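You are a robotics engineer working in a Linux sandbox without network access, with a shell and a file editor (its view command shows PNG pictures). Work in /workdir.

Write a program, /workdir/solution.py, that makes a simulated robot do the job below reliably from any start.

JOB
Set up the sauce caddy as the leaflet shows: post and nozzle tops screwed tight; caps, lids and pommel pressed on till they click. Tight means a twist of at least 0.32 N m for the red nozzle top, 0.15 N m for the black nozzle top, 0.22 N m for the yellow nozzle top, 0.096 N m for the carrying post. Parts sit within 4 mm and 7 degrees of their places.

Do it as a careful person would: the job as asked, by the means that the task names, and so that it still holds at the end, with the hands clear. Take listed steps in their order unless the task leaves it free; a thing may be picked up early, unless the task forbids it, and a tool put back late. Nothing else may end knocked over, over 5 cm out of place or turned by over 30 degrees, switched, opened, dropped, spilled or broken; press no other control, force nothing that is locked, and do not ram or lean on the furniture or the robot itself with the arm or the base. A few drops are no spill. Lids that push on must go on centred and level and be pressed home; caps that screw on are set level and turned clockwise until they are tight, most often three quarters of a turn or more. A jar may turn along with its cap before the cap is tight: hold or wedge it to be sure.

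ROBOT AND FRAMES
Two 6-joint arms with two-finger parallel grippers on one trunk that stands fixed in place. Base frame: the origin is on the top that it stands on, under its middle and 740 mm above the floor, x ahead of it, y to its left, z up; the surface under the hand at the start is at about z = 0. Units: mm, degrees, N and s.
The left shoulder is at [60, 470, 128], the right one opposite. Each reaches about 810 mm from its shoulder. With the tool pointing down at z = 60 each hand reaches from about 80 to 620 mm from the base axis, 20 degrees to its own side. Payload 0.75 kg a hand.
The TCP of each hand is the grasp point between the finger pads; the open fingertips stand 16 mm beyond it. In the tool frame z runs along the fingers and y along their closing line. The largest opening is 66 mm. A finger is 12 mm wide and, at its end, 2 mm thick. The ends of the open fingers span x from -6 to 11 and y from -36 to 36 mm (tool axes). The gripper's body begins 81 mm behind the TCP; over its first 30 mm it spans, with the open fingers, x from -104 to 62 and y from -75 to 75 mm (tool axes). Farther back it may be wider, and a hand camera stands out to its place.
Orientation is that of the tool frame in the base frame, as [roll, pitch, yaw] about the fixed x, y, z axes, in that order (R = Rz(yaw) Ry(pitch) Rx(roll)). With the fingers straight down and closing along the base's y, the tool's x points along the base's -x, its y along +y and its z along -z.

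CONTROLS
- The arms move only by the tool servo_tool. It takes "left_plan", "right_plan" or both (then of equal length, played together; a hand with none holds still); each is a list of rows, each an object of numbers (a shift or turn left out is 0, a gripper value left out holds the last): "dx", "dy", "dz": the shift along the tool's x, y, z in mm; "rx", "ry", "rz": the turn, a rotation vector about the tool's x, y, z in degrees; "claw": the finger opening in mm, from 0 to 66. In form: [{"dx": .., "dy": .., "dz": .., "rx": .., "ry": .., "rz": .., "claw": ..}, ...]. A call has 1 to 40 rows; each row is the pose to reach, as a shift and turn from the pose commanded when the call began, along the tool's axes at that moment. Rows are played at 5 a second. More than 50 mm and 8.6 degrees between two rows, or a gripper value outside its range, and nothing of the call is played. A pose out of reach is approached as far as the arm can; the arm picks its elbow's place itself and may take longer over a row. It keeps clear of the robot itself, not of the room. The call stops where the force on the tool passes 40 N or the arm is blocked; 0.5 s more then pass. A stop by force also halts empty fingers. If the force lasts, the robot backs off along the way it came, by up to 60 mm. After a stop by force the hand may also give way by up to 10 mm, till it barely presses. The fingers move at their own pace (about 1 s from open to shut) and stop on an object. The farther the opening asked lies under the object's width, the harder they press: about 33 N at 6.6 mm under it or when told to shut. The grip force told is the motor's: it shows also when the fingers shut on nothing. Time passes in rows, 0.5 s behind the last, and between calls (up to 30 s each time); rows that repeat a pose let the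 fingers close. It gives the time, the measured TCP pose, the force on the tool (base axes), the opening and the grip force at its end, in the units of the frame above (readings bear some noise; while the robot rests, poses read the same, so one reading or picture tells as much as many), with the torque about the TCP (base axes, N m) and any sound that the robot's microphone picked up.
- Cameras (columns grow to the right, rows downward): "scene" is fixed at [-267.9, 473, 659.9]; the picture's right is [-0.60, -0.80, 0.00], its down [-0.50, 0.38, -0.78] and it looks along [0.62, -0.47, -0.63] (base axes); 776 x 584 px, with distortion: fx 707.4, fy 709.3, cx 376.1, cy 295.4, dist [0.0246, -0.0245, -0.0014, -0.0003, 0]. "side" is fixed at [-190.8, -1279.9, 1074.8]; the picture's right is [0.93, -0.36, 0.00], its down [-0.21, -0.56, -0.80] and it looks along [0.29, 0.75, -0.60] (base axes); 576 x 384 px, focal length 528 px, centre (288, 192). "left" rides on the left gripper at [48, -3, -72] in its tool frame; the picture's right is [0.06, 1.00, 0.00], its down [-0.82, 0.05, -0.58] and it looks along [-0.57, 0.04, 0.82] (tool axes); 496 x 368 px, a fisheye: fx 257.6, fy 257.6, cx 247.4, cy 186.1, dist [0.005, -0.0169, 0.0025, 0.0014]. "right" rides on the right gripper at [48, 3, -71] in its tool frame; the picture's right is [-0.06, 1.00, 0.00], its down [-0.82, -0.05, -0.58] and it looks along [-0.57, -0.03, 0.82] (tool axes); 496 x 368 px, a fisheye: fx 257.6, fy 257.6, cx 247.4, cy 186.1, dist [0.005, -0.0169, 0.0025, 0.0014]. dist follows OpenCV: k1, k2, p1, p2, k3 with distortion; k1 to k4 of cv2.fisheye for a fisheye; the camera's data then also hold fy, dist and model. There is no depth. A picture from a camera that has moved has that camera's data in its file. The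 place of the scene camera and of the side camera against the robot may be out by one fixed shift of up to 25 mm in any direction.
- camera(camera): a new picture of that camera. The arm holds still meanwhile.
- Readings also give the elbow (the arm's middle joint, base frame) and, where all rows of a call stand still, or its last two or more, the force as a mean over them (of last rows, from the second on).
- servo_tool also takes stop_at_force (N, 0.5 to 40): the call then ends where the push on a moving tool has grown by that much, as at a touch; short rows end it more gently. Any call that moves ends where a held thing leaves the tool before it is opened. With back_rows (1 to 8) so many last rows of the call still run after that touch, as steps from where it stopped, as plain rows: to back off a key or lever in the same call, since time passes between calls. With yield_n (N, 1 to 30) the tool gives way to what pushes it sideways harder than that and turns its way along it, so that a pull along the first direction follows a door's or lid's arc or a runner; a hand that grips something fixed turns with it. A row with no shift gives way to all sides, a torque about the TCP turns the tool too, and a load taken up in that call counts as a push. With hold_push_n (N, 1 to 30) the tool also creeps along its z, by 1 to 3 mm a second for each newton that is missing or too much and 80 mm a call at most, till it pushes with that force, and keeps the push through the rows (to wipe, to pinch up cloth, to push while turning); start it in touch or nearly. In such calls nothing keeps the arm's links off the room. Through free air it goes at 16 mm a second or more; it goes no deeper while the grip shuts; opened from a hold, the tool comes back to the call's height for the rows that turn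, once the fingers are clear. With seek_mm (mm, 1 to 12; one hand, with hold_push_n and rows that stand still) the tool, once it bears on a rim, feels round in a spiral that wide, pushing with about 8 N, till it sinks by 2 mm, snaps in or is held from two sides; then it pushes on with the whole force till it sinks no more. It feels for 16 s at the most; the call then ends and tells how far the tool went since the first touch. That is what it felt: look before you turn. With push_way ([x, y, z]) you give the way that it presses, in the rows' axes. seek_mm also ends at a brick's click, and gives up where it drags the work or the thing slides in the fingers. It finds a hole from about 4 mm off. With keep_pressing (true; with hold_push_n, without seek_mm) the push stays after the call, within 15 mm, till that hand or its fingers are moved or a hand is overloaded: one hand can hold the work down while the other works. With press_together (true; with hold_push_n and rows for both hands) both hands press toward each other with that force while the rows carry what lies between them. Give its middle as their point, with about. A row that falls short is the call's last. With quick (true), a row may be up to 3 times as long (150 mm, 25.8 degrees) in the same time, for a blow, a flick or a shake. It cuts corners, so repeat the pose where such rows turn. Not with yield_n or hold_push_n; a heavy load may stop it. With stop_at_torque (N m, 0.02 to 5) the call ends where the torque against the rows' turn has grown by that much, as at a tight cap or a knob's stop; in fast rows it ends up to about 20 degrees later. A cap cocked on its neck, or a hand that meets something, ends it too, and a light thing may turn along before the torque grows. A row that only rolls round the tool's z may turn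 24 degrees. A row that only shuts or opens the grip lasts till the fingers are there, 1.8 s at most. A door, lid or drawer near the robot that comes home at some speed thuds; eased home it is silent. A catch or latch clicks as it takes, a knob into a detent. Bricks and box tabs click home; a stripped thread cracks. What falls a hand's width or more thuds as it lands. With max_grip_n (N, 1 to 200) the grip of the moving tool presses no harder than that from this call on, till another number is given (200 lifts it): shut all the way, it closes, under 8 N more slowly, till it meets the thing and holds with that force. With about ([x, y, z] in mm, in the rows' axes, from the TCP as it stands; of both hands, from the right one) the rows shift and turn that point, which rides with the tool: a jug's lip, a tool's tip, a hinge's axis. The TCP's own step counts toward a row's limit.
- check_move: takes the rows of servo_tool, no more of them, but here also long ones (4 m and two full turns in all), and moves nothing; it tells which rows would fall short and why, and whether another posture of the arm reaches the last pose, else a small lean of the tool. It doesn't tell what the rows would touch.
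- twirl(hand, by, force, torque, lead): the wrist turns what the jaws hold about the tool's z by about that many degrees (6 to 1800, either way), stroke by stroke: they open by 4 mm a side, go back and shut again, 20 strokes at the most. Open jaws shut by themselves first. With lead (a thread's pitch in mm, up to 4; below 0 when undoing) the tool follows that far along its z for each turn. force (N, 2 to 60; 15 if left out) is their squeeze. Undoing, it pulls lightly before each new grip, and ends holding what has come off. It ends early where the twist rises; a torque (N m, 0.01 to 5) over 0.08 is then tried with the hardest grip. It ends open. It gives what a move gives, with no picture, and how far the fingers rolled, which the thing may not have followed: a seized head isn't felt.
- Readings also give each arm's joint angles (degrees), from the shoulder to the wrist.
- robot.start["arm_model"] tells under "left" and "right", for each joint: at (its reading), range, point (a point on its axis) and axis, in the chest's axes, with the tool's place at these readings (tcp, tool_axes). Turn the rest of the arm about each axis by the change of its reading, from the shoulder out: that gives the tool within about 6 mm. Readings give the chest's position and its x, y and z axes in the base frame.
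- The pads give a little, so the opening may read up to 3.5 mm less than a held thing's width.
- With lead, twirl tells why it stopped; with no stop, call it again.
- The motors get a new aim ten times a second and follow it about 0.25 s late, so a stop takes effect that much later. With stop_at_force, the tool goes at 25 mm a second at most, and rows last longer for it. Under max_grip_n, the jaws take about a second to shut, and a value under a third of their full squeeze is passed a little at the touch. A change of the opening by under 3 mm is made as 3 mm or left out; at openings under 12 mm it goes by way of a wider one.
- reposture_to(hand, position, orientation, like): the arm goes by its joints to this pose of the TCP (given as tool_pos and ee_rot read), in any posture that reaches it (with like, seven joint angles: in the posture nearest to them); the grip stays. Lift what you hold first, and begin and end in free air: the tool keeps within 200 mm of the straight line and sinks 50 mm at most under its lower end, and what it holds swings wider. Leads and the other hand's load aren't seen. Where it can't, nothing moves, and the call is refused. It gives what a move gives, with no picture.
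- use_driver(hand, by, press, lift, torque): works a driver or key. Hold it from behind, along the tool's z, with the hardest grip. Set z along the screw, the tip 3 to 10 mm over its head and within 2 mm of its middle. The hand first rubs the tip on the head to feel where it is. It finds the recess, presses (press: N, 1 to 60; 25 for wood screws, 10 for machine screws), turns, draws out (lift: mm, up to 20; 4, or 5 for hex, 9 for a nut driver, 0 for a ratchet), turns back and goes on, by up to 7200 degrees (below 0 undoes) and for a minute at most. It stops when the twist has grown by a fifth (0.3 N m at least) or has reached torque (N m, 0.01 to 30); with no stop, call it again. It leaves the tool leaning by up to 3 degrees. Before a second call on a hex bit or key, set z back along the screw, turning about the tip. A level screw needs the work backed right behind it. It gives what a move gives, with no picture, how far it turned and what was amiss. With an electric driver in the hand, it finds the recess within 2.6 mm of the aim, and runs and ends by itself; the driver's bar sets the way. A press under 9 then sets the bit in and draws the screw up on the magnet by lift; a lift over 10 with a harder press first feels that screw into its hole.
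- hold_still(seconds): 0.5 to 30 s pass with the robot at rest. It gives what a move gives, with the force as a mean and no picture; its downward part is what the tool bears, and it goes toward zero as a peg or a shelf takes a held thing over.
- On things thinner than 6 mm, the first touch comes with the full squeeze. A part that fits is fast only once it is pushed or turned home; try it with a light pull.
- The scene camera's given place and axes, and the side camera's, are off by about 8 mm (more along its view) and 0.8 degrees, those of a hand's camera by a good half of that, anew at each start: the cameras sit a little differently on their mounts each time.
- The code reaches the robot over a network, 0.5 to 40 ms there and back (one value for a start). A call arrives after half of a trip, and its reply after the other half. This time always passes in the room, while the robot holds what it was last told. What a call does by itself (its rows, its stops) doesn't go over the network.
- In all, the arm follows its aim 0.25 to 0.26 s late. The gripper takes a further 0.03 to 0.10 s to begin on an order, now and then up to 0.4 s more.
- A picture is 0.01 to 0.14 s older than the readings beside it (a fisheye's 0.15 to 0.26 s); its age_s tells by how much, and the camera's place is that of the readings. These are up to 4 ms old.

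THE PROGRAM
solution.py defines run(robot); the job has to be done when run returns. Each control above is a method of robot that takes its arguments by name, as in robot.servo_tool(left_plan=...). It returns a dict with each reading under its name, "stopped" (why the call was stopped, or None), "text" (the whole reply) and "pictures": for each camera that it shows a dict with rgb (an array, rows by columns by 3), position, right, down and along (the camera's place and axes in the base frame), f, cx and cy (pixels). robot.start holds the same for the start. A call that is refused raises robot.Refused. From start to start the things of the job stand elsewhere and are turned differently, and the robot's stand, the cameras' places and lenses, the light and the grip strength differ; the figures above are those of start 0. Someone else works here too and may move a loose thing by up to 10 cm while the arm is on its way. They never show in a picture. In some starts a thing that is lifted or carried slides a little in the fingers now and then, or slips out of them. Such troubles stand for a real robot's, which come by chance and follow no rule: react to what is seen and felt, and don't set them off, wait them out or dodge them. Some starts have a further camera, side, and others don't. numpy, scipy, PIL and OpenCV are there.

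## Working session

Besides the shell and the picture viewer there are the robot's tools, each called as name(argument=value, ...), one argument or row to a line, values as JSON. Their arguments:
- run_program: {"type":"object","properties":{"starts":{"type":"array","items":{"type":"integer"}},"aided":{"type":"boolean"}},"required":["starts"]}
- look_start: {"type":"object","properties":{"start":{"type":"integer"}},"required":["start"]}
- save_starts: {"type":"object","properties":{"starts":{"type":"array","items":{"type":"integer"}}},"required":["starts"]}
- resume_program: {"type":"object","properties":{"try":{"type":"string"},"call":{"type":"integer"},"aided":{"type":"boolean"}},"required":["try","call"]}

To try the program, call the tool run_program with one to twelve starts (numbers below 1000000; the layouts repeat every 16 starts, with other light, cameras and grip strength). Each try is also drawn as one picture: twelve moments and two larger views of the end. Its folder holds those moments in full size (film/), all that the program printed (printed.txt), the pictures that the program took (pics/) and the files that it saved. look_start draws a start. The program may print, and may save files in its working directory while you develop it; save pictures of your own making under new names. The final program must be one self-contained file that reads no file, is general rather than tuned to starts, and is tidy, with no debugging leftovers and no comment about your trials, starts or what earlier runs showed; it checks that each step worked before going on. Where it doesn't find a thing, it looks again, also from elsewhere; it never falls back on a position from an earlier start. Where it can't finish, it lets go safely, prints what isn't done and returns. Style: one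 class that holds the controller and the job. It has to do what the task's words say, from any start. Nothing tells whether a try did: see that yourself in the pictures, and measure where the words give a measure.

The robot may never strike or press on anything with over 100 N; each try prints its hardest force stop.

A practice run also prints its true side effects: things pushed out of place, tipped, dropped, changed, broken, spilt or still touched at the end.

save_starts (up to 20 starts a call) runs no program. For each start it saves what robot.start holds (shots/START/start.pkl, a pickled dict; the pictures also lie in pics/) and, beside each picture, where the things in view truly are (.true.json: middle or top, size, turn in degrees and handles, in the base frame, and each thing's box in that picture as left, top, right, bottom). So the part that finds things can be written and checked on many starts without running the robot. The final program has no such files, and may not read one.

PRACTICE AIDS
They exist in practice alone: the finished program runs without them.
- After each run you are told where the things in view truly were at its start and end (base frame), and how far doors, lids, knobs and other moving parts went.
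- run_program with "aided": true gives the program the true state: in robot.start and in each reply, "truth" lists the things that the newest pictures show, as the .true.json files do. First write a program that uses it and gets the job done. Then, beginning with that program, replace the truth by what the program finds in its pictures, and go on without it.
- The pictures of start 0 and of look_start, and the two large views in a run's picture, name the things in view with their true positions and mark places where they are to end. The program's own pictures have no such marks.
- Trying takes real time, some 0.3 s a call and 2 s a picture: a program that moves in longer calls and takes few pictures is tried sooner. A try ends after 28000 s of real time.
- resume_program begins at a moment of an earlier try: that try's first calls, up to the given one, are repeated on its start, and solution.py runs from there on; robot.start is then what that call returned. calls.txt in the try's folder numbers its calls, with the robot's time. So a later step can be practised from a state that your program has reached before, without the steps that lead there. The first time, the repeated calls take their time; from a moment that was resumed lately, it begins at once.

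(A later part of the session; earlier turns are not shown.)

```bash
cd /workdir; cat src/f_steps.py; cat solution.py; cat dev/harness.py; cat dev/ed.py; cat dev/ck.py
```

```text
from e_job import *

# Steps across a rim, in units of the step that a fit forgives, to try one after another.
HOPS = np.vstack([np.zeros(3), np.zeros(3), CIRCLE[[0, 20, 10, 30]], 1.5 * CIRCLE[5::10], 2 * CIRCLE[::10]])
TIGHT = {'post': 0.096, 'red nozzle': 0.32, 'black nozzle': 0.15, 'yellow nozzle': 0.22}
# How high over the foot of its carrier each kind of part sits, once it is home.
SEAT = {'nozzle': 102, 'cap': 30, 'lid': 35, 'pommel': 158}
# For each kind of part, the heights over its place at which it would catch on a rim and at
# which it is surely past that rim, and how far off the middle it may be.
ENTRY = {'post': (11, 6, 2.5), 'bottle': (28, 23, 2.0), 'nozzle': (12, 8.5, 1.2), 'cap': (14, 9, 1.2),
         'pot': (14, 9, 1.5), 'lid': (9, 6.5, 1.2), 'spoon': (30, 23, 1.5), 'pommel': (13, 8, 1.2)}
SPOON_LEANS = [(lean, lean) for lean in (24, 36, 48, 56, 64)]


def canted(ring, way, angle):
    """The pose of a bottle that is tipped in its ring, over the edge of its foot."""
    foot = ring - min(2.5, angle / 2.5) * way + RADIUS['bottle'] * np.sin(np.radians(angle)) * EZ
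    return pose(foot, about(np.cross(EZ, way), angle))


class Job(Handle):
    # ------------------------------------------------------------ setting parts on their places

    def place_of(self, part):
        if part.carrier is None:
            return carry(self.plate, np.array([part.place]))[0]
        return self.parts[part.carrier].frame[:3, 3] + SEAT[part.kind] * EZ

    def sight(self, part, view):
        """Corrects where, seen from above, a part and those under it stand on the caddy."""
        trials = pose(level_grid(5, 1)) @ part.frame
        rough = best_trial(part, trials, [view], [self.usable(view, part)])[1]
        score, frame = self.best_fit(part, view, [part.frame, rough], [1, 1, 0.1, 0.01, 0.01, 0.01])
        if score > 0.5:
            shift = pose((frame - part.frame)[:3, 3] * [1, 1, 0])
            for other in self.standing_about():
                if other is part or other.placed and np.hypot(*(other.frame - frame)[:2, 3]) < 15:
                    other.frame = shift @ other.frame
        return score

    def insert(self, part):
        """Takes a part and lowers it toward its place till its foot has got past the rim there.

        Gives the hand and the tool's pose at which the part would be home.
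        """
        rim, entered, hop = ENTRY[part.kind]
        hand, goal = self.fetch(part, self.place_of(part), SPOON_LEANS if part.kind == 'spoon' else LEANS)
        self.travel(hand, raised(goal @ inverse(part.in_hand), rim + 14))
        self.clicked = False
        for offset in hop * HOPS:
            view = self.look(hand)
            self.check_hold(hand, view)
            if part.carrier not in (None, 'post'):
                self.sight(self.parts[part.carrier], view)
            foot = part.in_hand[:3, 3]
            tool = pose(self.place_of(part) + offset, goal[:3, :3]) @ inverse(part.in_hand)
            self.settle(hand, raised(tool, rim + 5), foot, within=(0.6, 0.6, 2), tries=7)
            self.slide(hand, raised(tool, entered - 3), 5, free=False, rest=1)
            print('   entered', self.miss(hand, tool, foot))
            if self.miss(hand, tool, foot)[2] < entered:
                return hand, tool
            self.slide(hand, raised(tool, rim + 12), rest=1)
        raise Trouble(f'the {part.name} does not go in')

    def stand_in(self, part):
        """Stands a bottle or pot in its ring, or a spoon in its socket."""
        hand, tool = self.insert(part)
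        self.slide(hand, raised(tool, -1.5), 6, free=False)
        print('   down', self.miss(hand, tool, part.in_hand[:3, 3]))
        self.release(hand, pose(self.place_of(part), (tool @ part.in_hand)[:3, :3]))
        self.refit(part, self.look(hand), 5)
        part.placed = True

    def set_on_thread(self, part):
        hand, tool = self.insert(part)
        self.slide(hand, raised(tool, 3 if part.kind == 'nozzle' else -1), 3, free=False)
        print('   down', self.miss(hand, tool, part.in_hand[:3, 3]))
        self.let_go(hand, pose(self.place_of(part) + 5 * EZ * (part.kind == 'nozzle')))
        part.placed = True

    def press(self, hand, tool):
        """Pushes harder and harder, with the tool over this pose, till something clicks."""
        for force in (6, 11, 16, 21, 26, 31, 36):
            print('   press', force, self.miss(hand, tool), self.now[hand + '_force'], self.clicked)
            if self.clicked:
                break
            self.bear(hand, raised(tool, self.miss(hand, tool)[2]), -force * EZ, rest=2)

    def press_on(self, part):
        """Sets a cap, lid or pommel on its carrier and presses it with the fingers round it."""
        hand, tool = self.insert(part)
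        self.slide(hand, raised(tool, 1), 3, free=False)
        self.press(hand, tool)
        self.release(hand, pose(self.place_of(part)))
        part.placed = True
        if not self.clicked:
            raise Trouble(f'the {part.name} did not click')

    def press_from_above(self, part):
        """Presses a part that sits on its carrier home with the shut fingertips."""
        top = part.frame[:3, 3] + HEIGHT[part.kind] * EZ
        tools = pose(top, facing(*(a.ravel() for a in np.meshgrid(YAWS, (0, 12, -12, 24))))) @ pose(-16.5 * EZ)
        ignore = [other for other in self.standing_about() if np.hypot(*(other.frame - part.frame)[:2, 3]) < 15]
        costs = {hand: self.rate(hand, tools, 0, ignore=ignore) + 30 * np.hypot(*tools[:, :2, 2].T)
                 for hand in SIDE}
        hand = min(SIDE, key=lambda h: costs[h].min())
        tool = tools[costs[hand].argmin()]
        self.travel(hand, raised(tool, 25), claw=OPEN)
        self.claw(hand, 0, max_grip_n=200)
        self.settle(hand, raised(tool, 9), 16 * EZ, within=(0.8, 0.8, 2))
        self.clicked = False
        self.slide(hand, tool, 3, free=False)
        self.press(hand, tool)
        self.slide(hand, raised(tool, 30), claw=OPEN)
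        if not self.clicked:
            raise Trouble(f'the {part.name} did not click')

    # ------------------------------------------------------------ screwing

    def around(self, part, height, yaw):
        """Upright tool poses whose pads are at this height of an upright part."""
        return pose(part.frame[:3, 3] + height * EZ, facing(yaw)) @ pose(-PAD)

    def reach_round(self, part, height):
        """Brings the open hand that has most room for turning round a part."""
        tools, gap = self.around(part, height, YAWS), GRIP_WIDTH[part.kind] + 12
        costs = {hand: np.minimum(self.rate(hand, tools, gap, ignore=[part]), 99) for hand in SIDE}
        hand = min(SIDE, key=lambda h: costs[h].mean() + 2 * self.arms[h].parked)
        tool = tools[(costs[hand] + 2 * self.effort(hand, tools)).argmin()]
        if np.linalg.norm(self.miss(hand, tool)) > 15:
            self.travel(hand, raised(tool, 15), claw=opening_for(part.kind))
        self.settle(hand, tool, within=(1.5, 1.5, 3), tries=3)
        return hand

    def regrip(self, hand, part, height, rolled, squeeze):
        """Opens the fingers a little, rolls them to this angle, and grips the part again."""
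        tool = self.around(part, height, heading(-self.tool(hand)[:3, 0]))
        self.bear(hand, tool, 0 * EZ, claw=GRIP_WIDTH[part.kind] + 12, rest=2)
        self.roll(hand, rolled - self.rolled(hand), 24)
        tool = self.around(part, height, heading(-self.tool(hand)[:3, 0]))
        self.settle(hand, tool, within=(0.8, 0.8, 1.8), tries=4)
        if abs(self.claw(hand, 0, max_grip_n=squeeze) - GRIP_WIDTH[part.kind] + 1.5) > 3:
            raise Trouble(f'the {part.name} is not between the fingers')

    def stroke(self, hand, part, height, squeeze, push, torque):
        """Turns a part clockwise as far as the wrist goes; tells whether it ran freely."""
        self.regrip(hand, part, height, -145, squeeze)
        if push:
            self.bear(hand, self.tool(hand), -push * EZ)
        return self.roll(hand, 145 - self.rolled(hand), 12, stop_at_torque=torque)

    def tighten(self, hand, part, steps):
        """Turns the gripped part on in small steps; tells whether it got tight."""
        twists, wanted = [0.0], 1.25 * TIGHT[part.name] + 0.07
        for _ in range(steps):
            self.roll(hand, 4, 4, rest=3)
            twists.append(self.twist(hand))
            if np.mean(twists[-2:]) > wanted and len(twists) > 2:
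                self.roll(hand, 4, 4, rest=3)
                print('   twists', np.round(100 * np.array(twists + [self.twist(hand)])))
                return True
        print('   twists', np.round(100 * np.array(twists)))
        return False

    def screw_post(self, post):
        hand = self.reach_round(post, 115)
        for _ in range(9):
            if not self.stroke(hand, post, 115, 15, 0, 0.1):
                self.regrip(hand, post, 115, min(self.rolled(hand), 40), 200)
                if self.tighten(hand, post, 20):
                    self.claw(hand, opening_for('post'))
                    return
        raise Trouble('the post does not get tight')

    def wedging(self, hand, nozzle, bottle, ring):
        """The way to cant a bottle, and the grip on its top, that leave most room for turning."""
        inward = unit((shoulder(hand) - self.arms[hand].model[14:] - ring) * [1, 1, 0])
        grips = pose((SEAT['nozzle'] + 8) * EZ, facing(YAWS)) @ pose(-PAD)
        load, choices = (nozzle, pose(PAD + 8 * EZ, DOWN)), []
        for way in about(EZ, YAWS)[..., 0]:
            costs = np.max([self.rate(hand, canted(ring, way, angle) @ grips, 40, load, [bottle])
                            for angle in (0, 9, 18)], axis=0)
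            costs = np.max([np.roll(costs, k) for k in range(5)], axis=0) + 0.01 * costs
            choices.append((costs.min() - 3 * way @ inward, way, grips[costs.argmin()]))
        cost, way, grip = min(choices, key=first)
        if np.isinf(cost):
            raise Trouble(f'there is no room to wedge the {bottle.name}')
        return way, grip

    def tighten_wedged(self, hand, nozzle, bottle):
        """Cants the bottle till it jams in its ring, tightens its top, and sets it upright again."""
        ring = self.place_of(bottle)
        way, grip = self.wedging(hand, nozzle, bottle, ring)
        self.regrip(hand, nozzle, 8, -SIDE[hand] * self.joints_for(hand, pose(ring) @ grip)[5], 200)
        self.slide(hand, canted(ring, way, 11) @ grip, 5, free=False)
        for angle in (12.5, 14.5):
            self.bear(hand, canted(ring, way, angle) @ grip, 4 * way - 4 * EZ, rest=1)
            print('   cant', angle, self.miss(hand, canted(ring, way, angle) @ grip), way)
            tight = self.tighten(hand, nozzle, 7)
            tool = about(np.cross(EZ, way), -angle) @ self.tool(hand)[:3, :3]
            grip = inverse(pose(ring)) @ self.around(nozzle, 8, heading(-tool[:, 0]))
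            if tight:
                break
        self.slide(hand, raised(pose(ring) @ grip, 2), 5, free=False)
        self.slide(hand, raised(pose(ring) @ grip, -1), 3, free=False)
        return tight

    def screw_nozzle(self, nozzle):
        """Runs a top down under a push that keeps its bottle still, then tightens it."""
        bottle = self.parts[nozzle.carrier]
        bottle.frame = pose(self.place_of(bottle))
        nozzle.frame = pose(self.place_of(nozzle) + 5 * EZ)
        hand = self.reach_round(nozzle, 8)
        for count in range(7):
            free = self.stroke(hand, nozzle, 8, 200, 12, 0.15)
            nozzle.frame = pose(self.place_of(nozzle) + max(0, 3 - 2 * count) * EZ)
            if (count >= 2 or not free) and self.tighten_wedged(hand, nozzle, bottle):
                self.bear(hand, self.tool(hand), 0 * EZ, claw=opening_for('nozzle'), rest=3)
                self.slide(hand, raised(self.tool(hand), 40), rest=1)
                nozzle.frame = pose(self.place_of(nozzle))
                self.sight(nozzle, self.look(hand))
                return
        raise Trouble(f'the {nozzle.name} does not get tight')

    # ------------------------------------------------------------ the job

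    def mount(self, part):
        if part.frame is None:
            self.find(part)
        if part.kind in ('post', 'nozzle'):
            if not part.placed:
                self.set_on_thread(part)
            (self.screw_post if part.kind == 'post' else self.screw_nozzle)(part)
        elif part.carrier is not None:
            (self.press_from_above if part.placed else self.press_on)(part)
        elif not part.placed:
            self.stand_in(part)
        part.done = True

    def put_aside(self, hand):
        """Sets the held part down on a free spot, lying or standing as it is."""
        part = self.arms[hand].held
        frame = self.tool(hand) @ part.in_hand
        axis = np.sign(frame[2, 2]) * EZ if abs(frame[2, 2]) > 0.5 else unit(frame[:3, 2] * [1, 1, 0])
        axes = about(EZ, YAWS) @ swing(frame[:3, 2], axis) @ frame[:3, :3]
        lowest = (np.vstack(BODIES[part.kind]) @ axes[0, 2]).min()
        tools = np.vstack([pose(spot - lowest * EZ - HEIGHT[part.kind] / 2 * axes[:, :, 2] * [1, 1, 0], axes)
                           for spot in self.free_spots(part, 120 * SIDE[hand], 8)]) @ inverse(part.in_hand)
        costs = self.rate(hand, tools, opening_for(part.kind)) + self.effort(hand, tools)
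        self.slide(hand, raised(self.tool(hand), 25))
        self.set_down(hand, tools[(costs + self.whim * self.dice.random(len(costs))).argmin()])

    def free_hands(self):
        """Leaves both hands empty, open and clear of what they worked on."""
        for hand, arm in self.arms.items():
            part = arm.held
            if part is not None and self.claw(hand, 0, max_grip_n=200) > GRIP_WIDTH[part.kind] / 2:
                self.put_aside(hand)
            elif not arm.parked:
                if part is not None:
                    arm.held, part.frame, part.in_hand = None, self.tool(hand) @ part.in_hand, None
                self.bear(hand, self.tool(hand), 0 * EZ, claw=min(OPEN, self.gap(hand) + 16), rest=3)
                self.slide(hand, self.tool(hand) @ pose(-30 * EZ))

    def recover(self, part):
        """Frees the hands and finds out where the part has got to."""
        self.free_hands()
        place = self.place_of(part)
        if part.frame is not None and np.hypot(*(part.frame[:3, 3] - place)[:2]) < 25:
            last, part.frame, part.placed = part.frame, pose(place + 2 * EZ), True
            if self.sight(part, self.look_from(self.viewpoint(middle(part), 170, slant=25))) > 0.55:
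                part.frame = raised(part.frame, -2)
                return
            part.frame, part.placed = last, False
        self.find(part)

    def work(self):
        """Does the job; gives the names of the parts that it could not put on."""
        self.survey()
        for part in self.parts.values():
            for attempt in range(6):
                if part.done or part.carrier is not None and not self.parts[part.carrier].done:
                    break
                try:
                    self.whim = 3.0 * attempt
                    if attempt:
                        self.recover(part)
                    self.mount(part)
                except Trouble as trouble:
                    print(f'{part.name}: {trouble}')
            self.whim = 0.0
            if not part.done:
                self.free_hands()
        for hand in SIDE:
            self.park(hand)
        return [part.name for part in self.parts.values() if not part.done]
import sys; sys.path[:0]=['/workdir/src','/workdir/dev']
from f_steps import *
from harness import *
def run(robot):
    whole(Job,robot)
import sys,pickle,time,os,traceback,copy
import numpy as np
np.set_printoptions(suppress=True,linewidth=170,precision=1)
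def snapshot(c):
    return dict(parts={k:(p.frame,p.in_hand,p.done) for k,p in c.parts.items()},arms={h:(a.model.copy(),a.held and a.held.name) for h,a in c.arms.items()},gains=dict(c.gains),plate=c.plate,by=[f.name for f in traceback.extract_stack() if '/src/' in f.filename or 'solution' in f.filename])
def truth(c,*words):
    for e in c.robot.log[::-1]:
        if e['name']=='camera':
            return [(t['name'][:9],np.round(t['centre'],1).tolist(),t['yaw'],t['tilt']) for t in e['r'].get('truth',[]) if any(w in t['name'] for w in words)]
class Spy:
    "robot wrapper that logs"
    def __init__(s,r,n=0): s.r=r;s.start=r.start;s.Refused=r.Refused;s.log=[];s.n=n;s.c=None
    def __getattr__(s,name):
        f=getattr(s.r,name)
        def g(**k):
            r=f(**k);s.n+=1
            s.log.append(dict(n=s.n,name=name,k=k,r=r,last=s.c.now if s.c is not None and name=='camera' else None,state=snapshot(s.c) if s.c is not None and name=='camera' else None))
            t=[l for l in r['text'].split('\n') if not l.startswith(('left_','right_','chest','clock','stops so')) and 'joints allow' not in l] if name!='camera' else []
            if t: print(f'   [{s.n} {name}]',' | '.join(t)[:420])
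            return r
        return g
def mark(c,name):
    d={k:v for k,v in vars(c).items() if k!='robot'}
    pickle.dump((c.robot.n,d),open(f'ck_{name}.pkl','wb'));print(f'MARK {name} call {c.robot.n} t={c.now["clock"]}')
def begin(cls,robot,ck=None):
    sys.stdout=open('out.txt','w',buffering=1)
    s=Spy(robot);c=cls(s);s.c=c
    if ck:
        s.n,d=pickle.load(open(ck,'rb'));P=c.parts;vars(c).update(d);upgrade(c,P)
        for a in c.arms.values(): vars(a).setdefault('way',np.zeros(6));vars(a).setdefault('parked',True);vars(a).setdefault('busy',False)
        if 'left_tool_pos' in robot.start: c.now=robot.start
    return c
def end(c): pickle.dump(dict(start=c.robot.start,log=c.robot.log),open('log.pkl','wb'));mark(c,'end')
def guard(c,f):
    try: f()
    except Exception: traceback.print_exc(file=sys.stdout)
    end(c)
def st(c,h,tag=''):
    M=c.tool(h);print(tag,h[0],'tcp',M[:3,3],'z',(M[:3,2]*57.3).round(1)[:2],'gap',c.gap(h),'grip',c.now[h+'_grip_force'],'F',c.now[h+'_force'],'M',c.now[h+'_moment'],'t',c.now['clock'])
def sideview(c,h,target,dist,yaws,leans,minclear=6):
    "tool pose whose camera has target ~18 deg above its axis"
    import e_job as J
    best=None
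    for l in leans:
        for y in yaws:
            R=J.facing(y,l);T=J.pose(np.array(target,float)-R@(c.arms[h].mount[:3,3]+dist*J.unit(np.array([-.25,0,1]))),R)
            q=c.joints_for(h,T)
            if J.joint_room(q)>0 and c.clearance(h,q[None],66)[0]>minclear: print('sideview',y,l);return T

def short(v):
    from types import SimpleNamespace as N
    if isinstance(v,N): return getattr(v,'name',None) or ('view' if hasattr(v,'rgb') else '{'+' '.join(f'{k}={short(x)}' for k,x in vars(v).items())+'}')
    if isinstance(v,np.ndarray):
        if v.shape==(4,4): return f'<{v[:3,3]} z{(v[:3,2]*57.3).round(1)}>'
        return str(v.round(2)) if v.size<10 else f'arr{v.shape}'
    if isinstance(v,(tuple,list)): return '('+','.join(short(x) for x in v[:6])+')'
    if isinstance(v,float): return f'{v:.2f}'
    return str(v)
def trace(cls,names):
    "subclass that prints calls and results"
    class T(cls): pass
    depth=[0]
    def wrap(n):
        f=getattr(cls,n)
        def g(s,*a,**k):
            pre='  '*depth[0];depth[0]+=1;n0=s.robot.n
            big=n in('take','mount','survey','recover')
            if big: print(pre+f'>{n}',*[short(x) for x in a],f'[{n0}] t={s.now["clock"]}')
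            try: r=f(s,*a,**k)
            except Exception as e: print(pre+f'!{n}',*[short(x) for x in a][:1],repr(e),f'[{s.robot.n}]');raise
            finally: depth[0]-=1
            extra=''
            for x in a:
                if hasattr(x,'kind') and n in('refit','inspect','find','sight'): extra=('%.2f '%x.score if n=='refit' else '')+short(x.frame)
            if n=='check_hold': extra=short(s.arms[a[0]].held.in_hand)
            if n=='look': r_=f'agree {r.agree}'
            else: r_=short(r)
            print(pre+f'{n}',*[short(x) for x in a][:1],'->',r_,extra,f'[{s.robot.n}]')
            return r
        setattr(T,n,g)
    for n in names.split():
        if hasattr(cls,n): wrap(n)
    return T

def upgrade(c,P):
    "old checkpoints -> current part list"
    old=c.parts
    if 'brown pommel' in old:
        old['pommel']=old.pop('brown pommel');old['first spoon'],old['third spoon']=old['third spoon'],old['first spoon']
        for k,p in P.items():
            p.frame=old[k].frame
            if p.place is not None and np.hypot(*(p.frame[:2,3]-p.place[:2]))<6 or p.kind=='nozzle' and p.frame[2,3]>100: p.placed=p.done=True
        c.parts=P
    else:
        for k,p in P.items():
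            for a,v in vars(p).items(): vars(old[k]).setdefault(a,v)
            old[k].colour,old[k].place=p.colour,p.place

NAMES='mount take refit check_hold hand_over righting inspect find set_down sight reach_round recover put_aside press_from_above'
def whole(Job,robot,ck=None):
    class X(Job):
        def mount(s,p):
            Job.mount(s,p);mark(s,p.name.replace(' ','_'))
        def survey(s):
            if ck: return
            Job.survey(s);mark(s,'survey')
            for p in s.parts.values(): print('  ',p.name,short(p.frame))
        def recover(s,p):
            mark(s,f'trouble{s.robot.n}');Job.recover(s,p)
    c=begin(trace(X,NAMES),robot,ck)
    guard(c,lambda:print('LEFT OVER',c.work(),'plate',short(c.plate),heading_(c.plate)))
def heading_(f): return round(float(np.degrees(np.arctan2(f[1,0],f[0,0]))),2)
def sub(p,a,b):
    s=open(p).read();assert s.count(a)>=1,(p,a);open(p,'w').write(s.replace(a,b))
def between(p,a,b,new):
    s=open(p).read();i=s.index(a);j=s.index(b,i) if b else len(s);open(p,'w').write(s[:i]+new+s[j:])
G,V,S,M,H,J=['/workdir/src/'+f for f in('a_geo.py','b_vision.py','c_sense.py','d_move.py','e_job.py','f_steps.py')]
import sys,pickle,glob,time;sys.path[:0]=['/workdir/src']
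from f_steps import *
from u1 import dots,save,sheet,STUD
np.set_printoptions(suppress=True,linewidth=170,precision=1)
def load(run,name,cls=Job):
    c=cls.__new__(cls);n,d=pickle.load(open(glob.glob(f'/workdir/runs/{run}')[0]+f'/ck_{name}.pkl','rb'));vars(c).update(d)
    for a,v in dict(plate=np.eye(4),whim=0.,dice=np.random.default_rng(0)).items(): vars(c).setdefault(a,v)
    for p in c.parts.values():
        if p.colour in('steel','pale'): p.colour='grey'
    return c
class Cam:
    def camera(s,camera): return s.r
def views(run,c,which=None):
    "views of a run's log, placed with c's calibration"
    D=pickle.load(open(f'/workdir/runs/{run}/log.pkl','rb'));c.robot=Cam();V=[];now=c.now
    for e in D['log']:
        if e['name']=='camera' and e['k']['camera'] in SIDE:
            c.robot.r=e['r'];c.now=e['last'];v=c.snap(e['k']['camera']);c.place_view(v);v.n=e['n'];v.state=e.get('state');v.now=e['last'];v.truth=e['r'].get('truth');v.gain=c.gains[v.hand];V.append(v)
    c.now=now;return V
def fixt():
    return [lathe((r,top-.01),(r,top))+[x,y,0] for x,y,r,top in FIXTURES]
def draw(v,B,k=1.6,step=5,im=None,col=(255,0,255)):
    return dots(v,np.vstack([outline(v,b,step)[0] for b in B]),k,im,col)
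def show(ims,cols=2): save('/workdir/tmp/a.png',sheet(ims,cols))
def zoom(v,X,half=30,k=8,B=(),step=3):
    u=project(v,np.array(X,float)[None])[0];A=np.array([[k,0,-(u[0]-half)*k],[0,k,-(u[1]-half)*k]])
    im=cv2.warpAffine(v.rgb,A,(int(2*half*k),)*2,flags=cv2.INTER_CUBIC)
    for b in B:
        for p in (project(v,outline(v,b,step)[0])-u+half)*k:
            if abs(p).max()<5000: cv2.circle(im,(int(p[0]*16),int(p[1]*16)),16,(255,0,255),-1,cv2.LINE_AA,4)
    return im

def restore(c,v):
    "puts c into the state at view v"
    for k,(f,i,d) in v.state['parts'].items(): p=c.parts[k];p.frame,p.in_hand,p.done=f,i,d
    for h,(m,n) in v.state['arms'].items(): c.arms[h].held=n and c.parts[n];c.arms[h].model=m.copy()
    c.plate=v.state.get('plate',np.eye(4));c.now=v.now;c.place_view(v);v.gain=v.state['gains'][v.hand]
import e_job; e_job.Job=Job
```

```bash
cd /workdir; ls dev; ls runs | tail -20
```

```text
__pycache__
ba.pkl
ba.py
ba2.py
ck.py
ctl.py
ed.py
edge.py
fing.pkl
fr.py
geo.py
harness.py
lay.py
p1.py
plot.py
replay.py
side.pkl
studs.py
t1.py
t2.py
t20.py
t21.py
t22.py
t3.py
t4.py
t5.py
t6.py
t7.py
t8.py
t9.py
u1.py
u2.py
u3.py
u4.py
u5.py
u6.py
v1.py
v2.py
v3.py
v4.py
views009.pkl
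w1.py
w10.py
w2.py
w3.py
w4.py
w5.py
w6.py
w7.py
w8.py
w9.py
x1.py
x2.py
y1.py
z1.py
z2.py
026_start0
026_start11
026_start12
026_start2
026_start5
026_start7
027_start0
028_start0
029_start0
030_start0
031_start0
032_start0
033_start1
033_start13
033_start15
033_start3
033_start4
033_start6
033_start8
033_start9
```

View /workdir/start0/pics/000_scene.png

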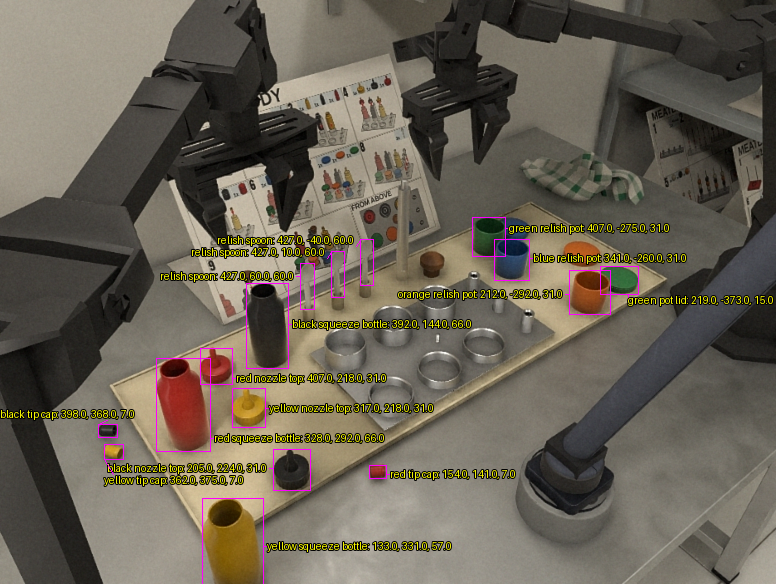

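```bash
cd /workdir; cut -c1-170 runs/033_start4/out.txt | sed -n 20,150p
```

```text
   third spoon <[150. 115.   9.] z[ 0.   0.  57.3]>
   pommel <[ 150.1 -124.9    9. ] z[ 0.   0.  57.3]>
>mount post [28] t=47.6
  >take post right <[  0.4  -0.4 118.5] z[  0.    0.  -57.3]> [28] t=47.6
    refit post -> True 0.58 <[149.8 -54.7   9. ] z[ 0.1  0.1 57.3]> [30]
    refit post -> True 0.59 <[150.6 -55.2   8.6] z[ 0.1  0.2 57.3]> [33]
  take post -> True  [36]
  check_hold right -> 0.63 <[  1.7   0.  117.1] z[ -0.4  -0.  -57.3]> [38]
   entered [-0.4  0.8  2.5]
   down [0.  0.1 1.4]
  reach_round post -> right  [49]
   [80 servo_tool] stopped in row 3 (right hand): the torque grew by the amount asked; the commanded pose is now the measured one
   twists [ 0. 10. 15. 14. 19. 22. 22.]
MARK post call 90 t=159.2
mount post -> None  [90]
>mount yellow bottle [90] t=159.2
  hand_over yellow bottle -> {cost=6.28 hand=left grip=<[ 0.4 -0.2 86.5] z[  0.   -0.  -57.3]> lean=0 goal=<[-145.8  145.2    0. ] z[ 0.  -0.  57.3]>}  [90]
  >take yellow bottle left <[ 0.4 -0.2 86.5] z[  0.   -0.  -57.3]> [90] t=159.2
    refit yellow bottle -> True 0.97 <[-53.5 422.9   0.3] z[ 0.  -0.  57.3]> [93]
    refit yellow bottle -> True 0.97 <[-53.5 423.    0.6] z[ 0.  -0.  57.3]> [96]
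  take yellow bottle -> True  [98]
    check_hold left -> 0.93 <[ 1.  -0.  86.2] z[ -0.4   0.2 -57.3]> [100]
    refit yellow bottle -> True 0.85 <[-145.4  143.8    0.3] z[ 0.  -0.  57.3]> [104]
  set_down left -> None  [104]
  >take yellow bottle right <[ 0.4 -1.6 86.4] z[ -3.1  11.5 -56. ]> [104] t=186.0
    refit yellow bottle -> True 0.86 <[-145.4  143.7    0.4] z[ 0.  -0.  57.3]> [107]
    refit yellow bottle -> True 0.92 <[-145.3  143.3   -0.3] z[ 0.  -0.  57.3]> [110]
  take yellow bottle -> True  [112]
  check_hold right -> 0.94 <[14.3  0.2 83.5] z[-11.8  -0.1 -56.1]> [114]
   entered [ 0.3  1.  20.5]
   down [0.2 1.2 0.8]
  refit yellow bottle -> True 0.74 <[ 50.8 -39.3  15.2] z[ 0.  -0.  57.3]> [120]
MARK yellow_bottle call 120 t=216.1
mount yellow bottle -> None  [120]
>mount black bottle [120] t=216.1
  >take black bottle left <[-1.5  0.8 86.4] z[ 10.3  -6.  -56. ]> [120] t=216.1
    refit black bottle -> True 0.78 <[129.9 350.    8.9] z[-0.   0.  57.3]> [123]
    refit black bottle -> True 0.78 <[129.8 350.    9. ] z[-0.   0.  57.3]> [126]
  take black bottle -> True  [128]
  check_hold left -> 0.69 <[15.9  0.1 83.5] z[-11.6   0.1 -56.1]> [130]
   entered [-0.2  0.6 18.6]
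   down [-0.7  0.6  0.7]
  refit black bottle -> True 0.69 <[50.3 41.8 15.1] z[ 0.   0.  57.3]> [137]
MARK black_bottle call 137 t=238.9
mount black bottle -> None  [137]
>mount red bottle [137] t=238.9
  >take red bottle left <[ 0.  -0.5 86.5] z[ -0.    0.  -57.3]> [137] t=238.9
    refit red bottle -> True 0.95 <[180.2 438.9   0. ] z[ 0.   0.  57.3]> [139]
    refit red bottle -> True 0.95 <[180.1 439.9  -0.2] z[ 0.   0.  57.3]> [142]
  take red bottle -> True  [145]
  check_hold left -> 0.93 <[-2.2 -0.1 84.3] z[  0.2   0.1 -57.3]> [147]
   entered [-0.5 -0.1 20.6]
   down [-0.3 -0.3  0.2]
  refit red bottle -> True 0.70 <[ 51.  120.7  15.2] z[-0.   0.  57.3]> [153]
MARK red_bottle call 153 t=259.1
mount red bottle -> None  [153]
>mount yellow nozzle [153] t=259.1
  hand_over yellow nozzle -> {cost=6.28 hand=left grip=<[-0.8  1.5 18.4] z[  6.  -10.3 -56. ]> lean=12 goal=<[-159.5  -48.2    0. ] z[-0.  -0.  57.3]>}  [153]
  >take yellow nozzle left <[-0.8  1.5 18.4] z[  6.  -10.3 -56. ]> [153] t=259.1
    refit yellow nozzle -> True 0.97 <[ 39.8 273.3   9. ] z[ 0.   0.  57.3]> [155]
    refit yellow nozzle -> True 0.97 <[ 39.4 273.4   9. ] z[ 0.   0.  57.3]> [158]
  take yellow nozzle -> True  [161]
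    check_hold left -> 0.98 <[ 0.4  0.2 17.7] z[-11.4  -0.1 -56.2]> [163]
    refit yellow nozzle -> True 0.96 <[-159.7  -50.1    0.1] z[ 0.   0.  57.3]> [167]
  set_down left -> None  [167]
  >take yellow nozzle right <[ 0.4  0.2 18.5] z[  0.    0.  -57.3]> [167] t=281.4
    refit yellow nozzle -> True 0.94 <[-159.7  -49.8    0.1] z[ 0.   0.  57.3]> [170]
    refit yellow nozzle -> True 0.97 <[-159.9  -49.     0.5] z[ 0.   0.  57.3]> [173]
  take yellow nozzle -> True  [178]
  check_hold right -> 0.98 <[ 1.7  0.2 19.6] z[  0.3   0.3 -57.3]> [180]
  sight yellow bottle -> 0.70 <[ 50.9 -39.4  15.2] z[ 0.  -0.  57.3]> [180]
   entered [ 0.8  0.9 12.3]
  check_hold right -> 0.99 <[ 1.7  0.1 19.5] z[  0.3   0.3 -57.3]> [185]
  sight yellow bottle -> 0.68 <[ 50.8 -39.3  15.2] z[ 0.  -0.  57.3]> [185]
   entered [0.1 0.5 5.6]
   down [0.1 0.6 5.5]
  reach_round yellow nozzle -> right  [194]
   cant 12.5 [1.  0.6 0.1] [-0.5 -0.9  0. ]
   twists [ 0. 22. 30. 32. 47. 44.]
  sight yellow nozzle -> 0.81 <[ 48.1 -40.  117. ] z[ 0.   0.  57.3]> [233]
MARK yellow_nozzle call 233 t=376.3
mount yellow nozzle -> None  [233]
>mount black nozzle [233] t=376.3
  >take black nozzle left <[-1.7  0.  18.4] z[ 11.9  -0.  -56. ]> [233] t=376.3
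    refit black nozzle -> True 0.92 <[-70.2 293.5   9. ] z[-0.   0.  57.3]> [236]
    refit black nozzle -> True 0.86 <[-70.4 294.1   8.5] z[-0.   0.  57.3]> [238]
  take black nozzle -> True  [242]
  check_hold left -> 0.77 <[ 0.7  0.2 17.6] z[-11.3  -0.  -56.2]> [244]
  sight black bottle -> 0.67 <[50.2 41.7 15.1] z[ 0.   0.  57.3]> [244]
   entered [-0.6 -0.3  6.4]
   down [-1.  -1.6  4.7]
  reach_round black nozzle -> right  [257]
   [276 servo_tool] stopped in row 14 (right hand): the torque grew by the amount asked; the commanded pose is now the measured one
   cant 12.5 [-5.1  3.5 -2.2] [ 0.7 -0.7  0. ]
   twists [ 0. 15. 15. 20. 10.  5. -4.  6.]
   cant 14.5 [-4.6  2.6 -2.5] [ 0.7 -0.7  0. ]
   twists [ 0. 20. 37. 72.]
  sight black nozzle -> 0.63 <[ 48.   36.8 117. ] z[ 0.   0.  57.3]> [297]
MARK black_nozzle call 297 t=481.0
mount black nozzle -> None  [297]
>mount red nozzle [297] t=481.0
  >take red nozzle left <[ 0.4 -0.3 18.5] z[ -0.    0.  -57.3]> [297] t=481.0
    refit red nozzle -> True 0.91 <[103.9 264.1   8.9] z[-0.   0.  57.3]> [300]
    refit red nozzle -> True 0.96 <[104.1 264.5   9.4] z[-0.  -0.  57.3]> [304]
  take red nozzle -> True  [309]
  check_hold left -> 0.97 <[-2.5  0.2 17.3] z[  0.8   0.1 -57.3]> [311]
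  sight red bottle -> 0.75 <[ 50.2 116.6  15.2] z[-0.   0.  57.3]> [311]
   entered [-0.1  0.5  6.5]
   down [-0.9 -0.3  5.5]
  reach_round red nozzle -> left  [317]
   [340 servo_tool] stopped in row 24 (left hand): the torque grew by the amount asked; the commanded pose is now the measured one
   cant 12.5 [ 0.5 -3.1  1.4] [-0.5  0.9  0. ]
   twists [ 0.  2. 23. 29. 38. 47. 58. 65.]
  sight red nozzle -> 0.79 <[ 50.  115.4 117. ] z[ 0.   0.  57.3]> [361]
MARK red_nozzle call 361 t=572.5
mount red nozzle -> None  [361]
>mount yellow cap [361] t=572.5
    !refit yellow cap NameError("name 'level_grid' is not defined") [363]
  !inspect yellow cap NameError("name 'level_grid' is not defined") [363]
!mount yellow cap NameError("name 'level_grid' is not defined") [363]
Traceback (most recent call last):
  File "/workdir/dev/harness.py", line 35, in guard
    try: f()
         ~^^
  File "/workdir/dev/harness.py", line 111, in <lambda>
    guard(c,lambda:print('LEFT OVER',c.work(),'plate',short(c.plate),heading_(c.plate)))
                                     ~~~~~~^^
  File "/workdir/src/f_steps.py", line 288, in work
    self.mount(part)
    ~~~~~~~~~~^^^^^^
  File "/workdir/dev/harness.py", line 69, in g
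```

```bash
cd /workdir; cat dev/y1.py dev/w2.py dev/t20.py; for s in 1 3 4 6 8 9 13 15; do echo == $s; grep -E "cant|twists|sight .* nozzle" runs/033_start$s/out.txt | cut -c1-110 | tail -n +2; done
```

```text
from ck import *
D=pickle.load(open(f'/workdir/runs/{sys.argv[1]}/log.pkl','rb'))
a,b=int(sys.argv[2]),int(sys.argv[3])
for e in D['log']:
    if a<=e['n']<=b and e['name']!='camera':
        r=e['r'];k=e['k']
        h='left' if 'left_plan' in k or k.get('hand')=='left' else 'right'
        p=k.get(h+'_plan',[{}])
        print(e['n'],e['name'],h[0],len(p),{x:round(y,1) for x,y in p[-1].items()},{x:y for x,y in k.items() if 'plan' not in x},'q',r[h+'_joint angles'],'gap',r[h+'_finger_gap'],'F',r[h+'_force'],'M',r[h+'_moment'],r['clock'])
from ck import *
# python w2.py RUN part n...  overlay state AFTER the look (next snapshot)
run=sys.argv[1];ns=[int(a) for a in sys.argv[2:]];c=load(run,'end');ims=[]
V=views(run,c)
for v,w in zip(V,V[1:]+V[-1:]):
    if v.n in ns:
        restore(c,v)
        B=[TRAY,PLATE]+fixt()+[b for p in c.standing_about() for b in bodies(p)]+c.held_bodies(v)
        k=1.3 if len(ns)>4 else 1.9
        im=draw(v,B,k,7);cv2.putText(im,str(v.n),(5,20),0,.7,(255,255,255),2);ims.append(im)
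show(ims,3 if len(ns)>4 else 2)
from ck import *
run=sys.argv[1];words=sys.argv[2].split(',');ns=[int(a) for a in sys.argv[3:]]
D=pickle.load(open(f'/workdir/runs/{run}/log.pkl','rb'))
S=np.array([*STUD[int(run.split('start')[1])%16][:2],0])
for e in D['log']:
    if e['name']=='camera' and (e['n'] in ns or not ns):
        print(e['n'],[(t['name'][:14],(np.array(t['centre'])-S).round(1).tolist(),t['yaw'],t['tilt']) for t in e['r'].get('truth',[]) if any(w in t['name'] for w in words)])
== 1
   cant 12.5 [ 0.6  0.9 -0.6] [-0.5 -0.9  0. ]
   twists [ 0. 37. 42. 51.]
  sight yellow nozzle -> 0.68 <[ 50.7 -40.3 117. ] z[ 0.   0.  57.3]> [359]
   cant 12.5 [-2.1  2.3  1.4] [ 0.7 -0.7  0. ]
   twists [ 0.  4.  1. 24. 28. 33.]
  sight black nozzle -> 0.66 <[ 49.5  39.3 117. ] z[ 0.   0.  57.3]> [471]
   cant 12.5 [-0.7 -1.  -0.6] [-0.5  0.9  0. ]
   twists [  0. -14.  11.  20.  28.  34.  45.  54.  62.]
  sight red nozzle -> 0.71 <[ 50.3 118.9 117. ] z[ 0.   0.  57.3]> [545]
== 3
   cant 12.5 [ 0.7  1.4 -1.2] [-0.5 -0.9  0. ]
   twists [ 0.  4. 18. 36. 34. 39.]
  sight yellow nozzle -> 0.77 <[ 49.9 -38.6 117. ] z[ 0.   0.  57.3]> [230]
   cant 12.5 [-2.  -0.7 -0.8] [ 0.7 -0.7  0. ]
   twists [ 0. 15. 19. 24. 31. 30.]
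  sight black nozzle -> 0.29 <[ 49.2  38.8 117. ] z[ 0.   0.  57.3]> [302]
   cant 12.5 [ 2.8 -1.3 -0.1] [-0.5  0.9  0. ]
   twists [  0.  15.  32.  33.  28.  17. -12.  13.]
   cant 14.5 [-2.2 -0.5 -0.8] [-0.5  0.9  0. ]
   twists [ 0. 43. 62. 60.]
  sight red nozzle -> 0.14 <[ 48.9 118.4 117. ] z[ 0.   0.  57.3]> [367]
== 4
   cant 12.5 [1.  0.6 0.1] [-0.5 -0.9  0. ]
   twists [ 0. 22. 30. 32. 47. 44.]
  sight yellow nozzle -> 0.81 <[ 48.1 -40.  117. ] z[ 0.   0.  57.3]> [233]
   cant 12.5 [-5.1  3.5 -2.2] [ 0.7 -0.7  0. ]
   twists [ 0. 15. 15. 20. 10.  5. -4.  6.]
   cant 14.5 [-4.6  2.6 -2.5] [ 0.7 -0.7  0. ]
   twists [ 0. 20. 37. 72.]
  sight black nozzle -> 0.63 <[ 48.   36.8 117. ] z[ 0.   0.  57.3]> [297]
   cant 12.5 [ 0.5 -3.1  1.4] [-0.5  0.9  0. ]
   twists [ 0.  2. 23. 29. 38. 47. 58. 65.]
  sight red nozzle -> 0.79 <[ 50.  115.4 117. ] z[ 0.   0.  57.3]> [361]
== 6
   cant 12.5 [ 0.3 -0.2 -0.2] [-0.7 -0.7  0. ]
   twists [ 0. 22. 34. 39. 44.]
  sight yellow nozzle -> 0.69 <[ 50.7 -40.9 117. ] z[ 0.   0.  57.3]> [251]
  sight black nozzle -> 0.78 <[ 51.3  43.4 119. ] z[ 0.   0.  57.3]> [313]
  sight black nozzle -> 0.78 <[ 52.   38.7 119. ] z[ 0.   0.  57.3]> [318]
  sight black nozzle -> 0.92 <[ 51.5  42.9 119. ] z[ 0.   0.  57.3]> [323]
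  sight black nozzle -> 0.90 <[ 50.9  42.2 119. ] z[ 0.   0.  57.3]> [327]
  sight black nozzle -> 0.52 <[ 50.4  43.4 119. ] z[ 0.   0.  57.3]> [331]
   cant 12.5 [ 4.5 -0.9  1.8] [-0.7  0.7  0. ]
   twists [  0.   9.  16.  17.  20.   9. -11.  34.]
   cant 14.5 [-1.1 -1.6  1. ] [-0.7  0.7  0. ]
   twists [ 0. 43. 52. 57.]
  sight red nozzle -> 0.80 <[ 50.7 120.7 117. ] z[ 0.   0.  57.3]> [537]
== 8
   cant 12.5 [-1.8  0.7 -0.4] [-0.7 -0.7  0. ]
   twists [ 0. 33. 46. 58.]
  sight yellow nozzle -> 0.24 <[ 48.7 -41.5 117. ] z[ 0.   0.  57.3]> [201]
   cant 12.5 [-1.8  0.1 -0. ] [ 0.7 -0.7  0. ]
   twists [ 0.  7. 18. 23. 30. 33.]
  sight black nozzle -> 0.61 <[ 48.5  39.8 117. ] z[ 0.   0.  57.3]> [262]
   cant 12.5 [-0.4 -2.  -1.7] [-0.5  0.9  0. ]
   twists [ 0.  9. 31. 32. 42. 44. 61. 48.]
  sight red nozzle -> 0.71 <[ 49.7 116.4 117. ] z[ 0.   0.  57.3]> [322]
== 9
   cant 12.5 [-1.2  0.9 -0.5] [-0.5 -0.9  0. ]
   twists [ 0. 17. 30. 32. 35. 42. 40.]
  sight yellow nozzle -> 0.76 <[ 49.5 -39.6 117. ] z[ 0.   0.  57.3]> [244]
   cant 12.5 [ 2.2 -3.7  2.3] [-0.7  0.7  0. ]
   twists [ 0.  7. 19. 22. 23. 34. 33.]
  sight black nozzle -> 0.50 <[ 49.9  40.6 117. ] z[ 0.   0.  57.3]> [312]
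   cant 12.5 [ 4.5  0.4 -0.1] [-0.7  0.7  0. ]
   twists [  0. -11.  -9.   7.  22.  36.  47.  48.  64.]
  sight red nozzle -> 0.81 <[ 51.4 119.7 117. ] z[ 0.   0.  57.3]> [418]
== 13
   cant 12.5 [0.2 2.2 0.2] [-0.5 -0.9  0. ]
   twists [ 0. 20. 37. 36. 36.]
  sight yellow nozzle -> 0.71 <[ 49.6 -41.2 117. ] z[ 0.   0.  57.3]> [238]
   cant 12.5 [-1.3 -0.4  1.7] [ 0.7 -0.7  0. ]
   twists [ 0. 18. 23. 32. 26.]
  sight black nozzle -> 0.60 <[ 49.6  40.5 117. ] z[ 0.   0.  57.3]> [294]
   cant 12.5 [-2.7 -0.4  0.9] [-0.5  0.9  0. ]
   twists [ 0. 24. 29. 49. 58. 64.]
  sight red nozzle -> 0.79 <[ 50.2 117.1 117. ] z[ 0.   0.  57.3]> [358]
== 15
   cant 12.5 [ 0.1  0.3 -0.6] [-0.5 -0.9  0. ]
   twists [ 0. 21. 30. 36. 42. 36.]
  sight yellow nozzle -> 0.08 <[ 49.9 -41.2 117. ] z[ 0.   0.  57.3]> [369]
   cant 12.5 [1.2 0.1 0.5] [-0.5  0.9  0. ]
   twists [ 0. 30. 52. 47. 75.]
  sight red nozzle -> 0.80 <[ 50.8 119.2 117. ] z[ 0.   0.  57.3]> [532]
```

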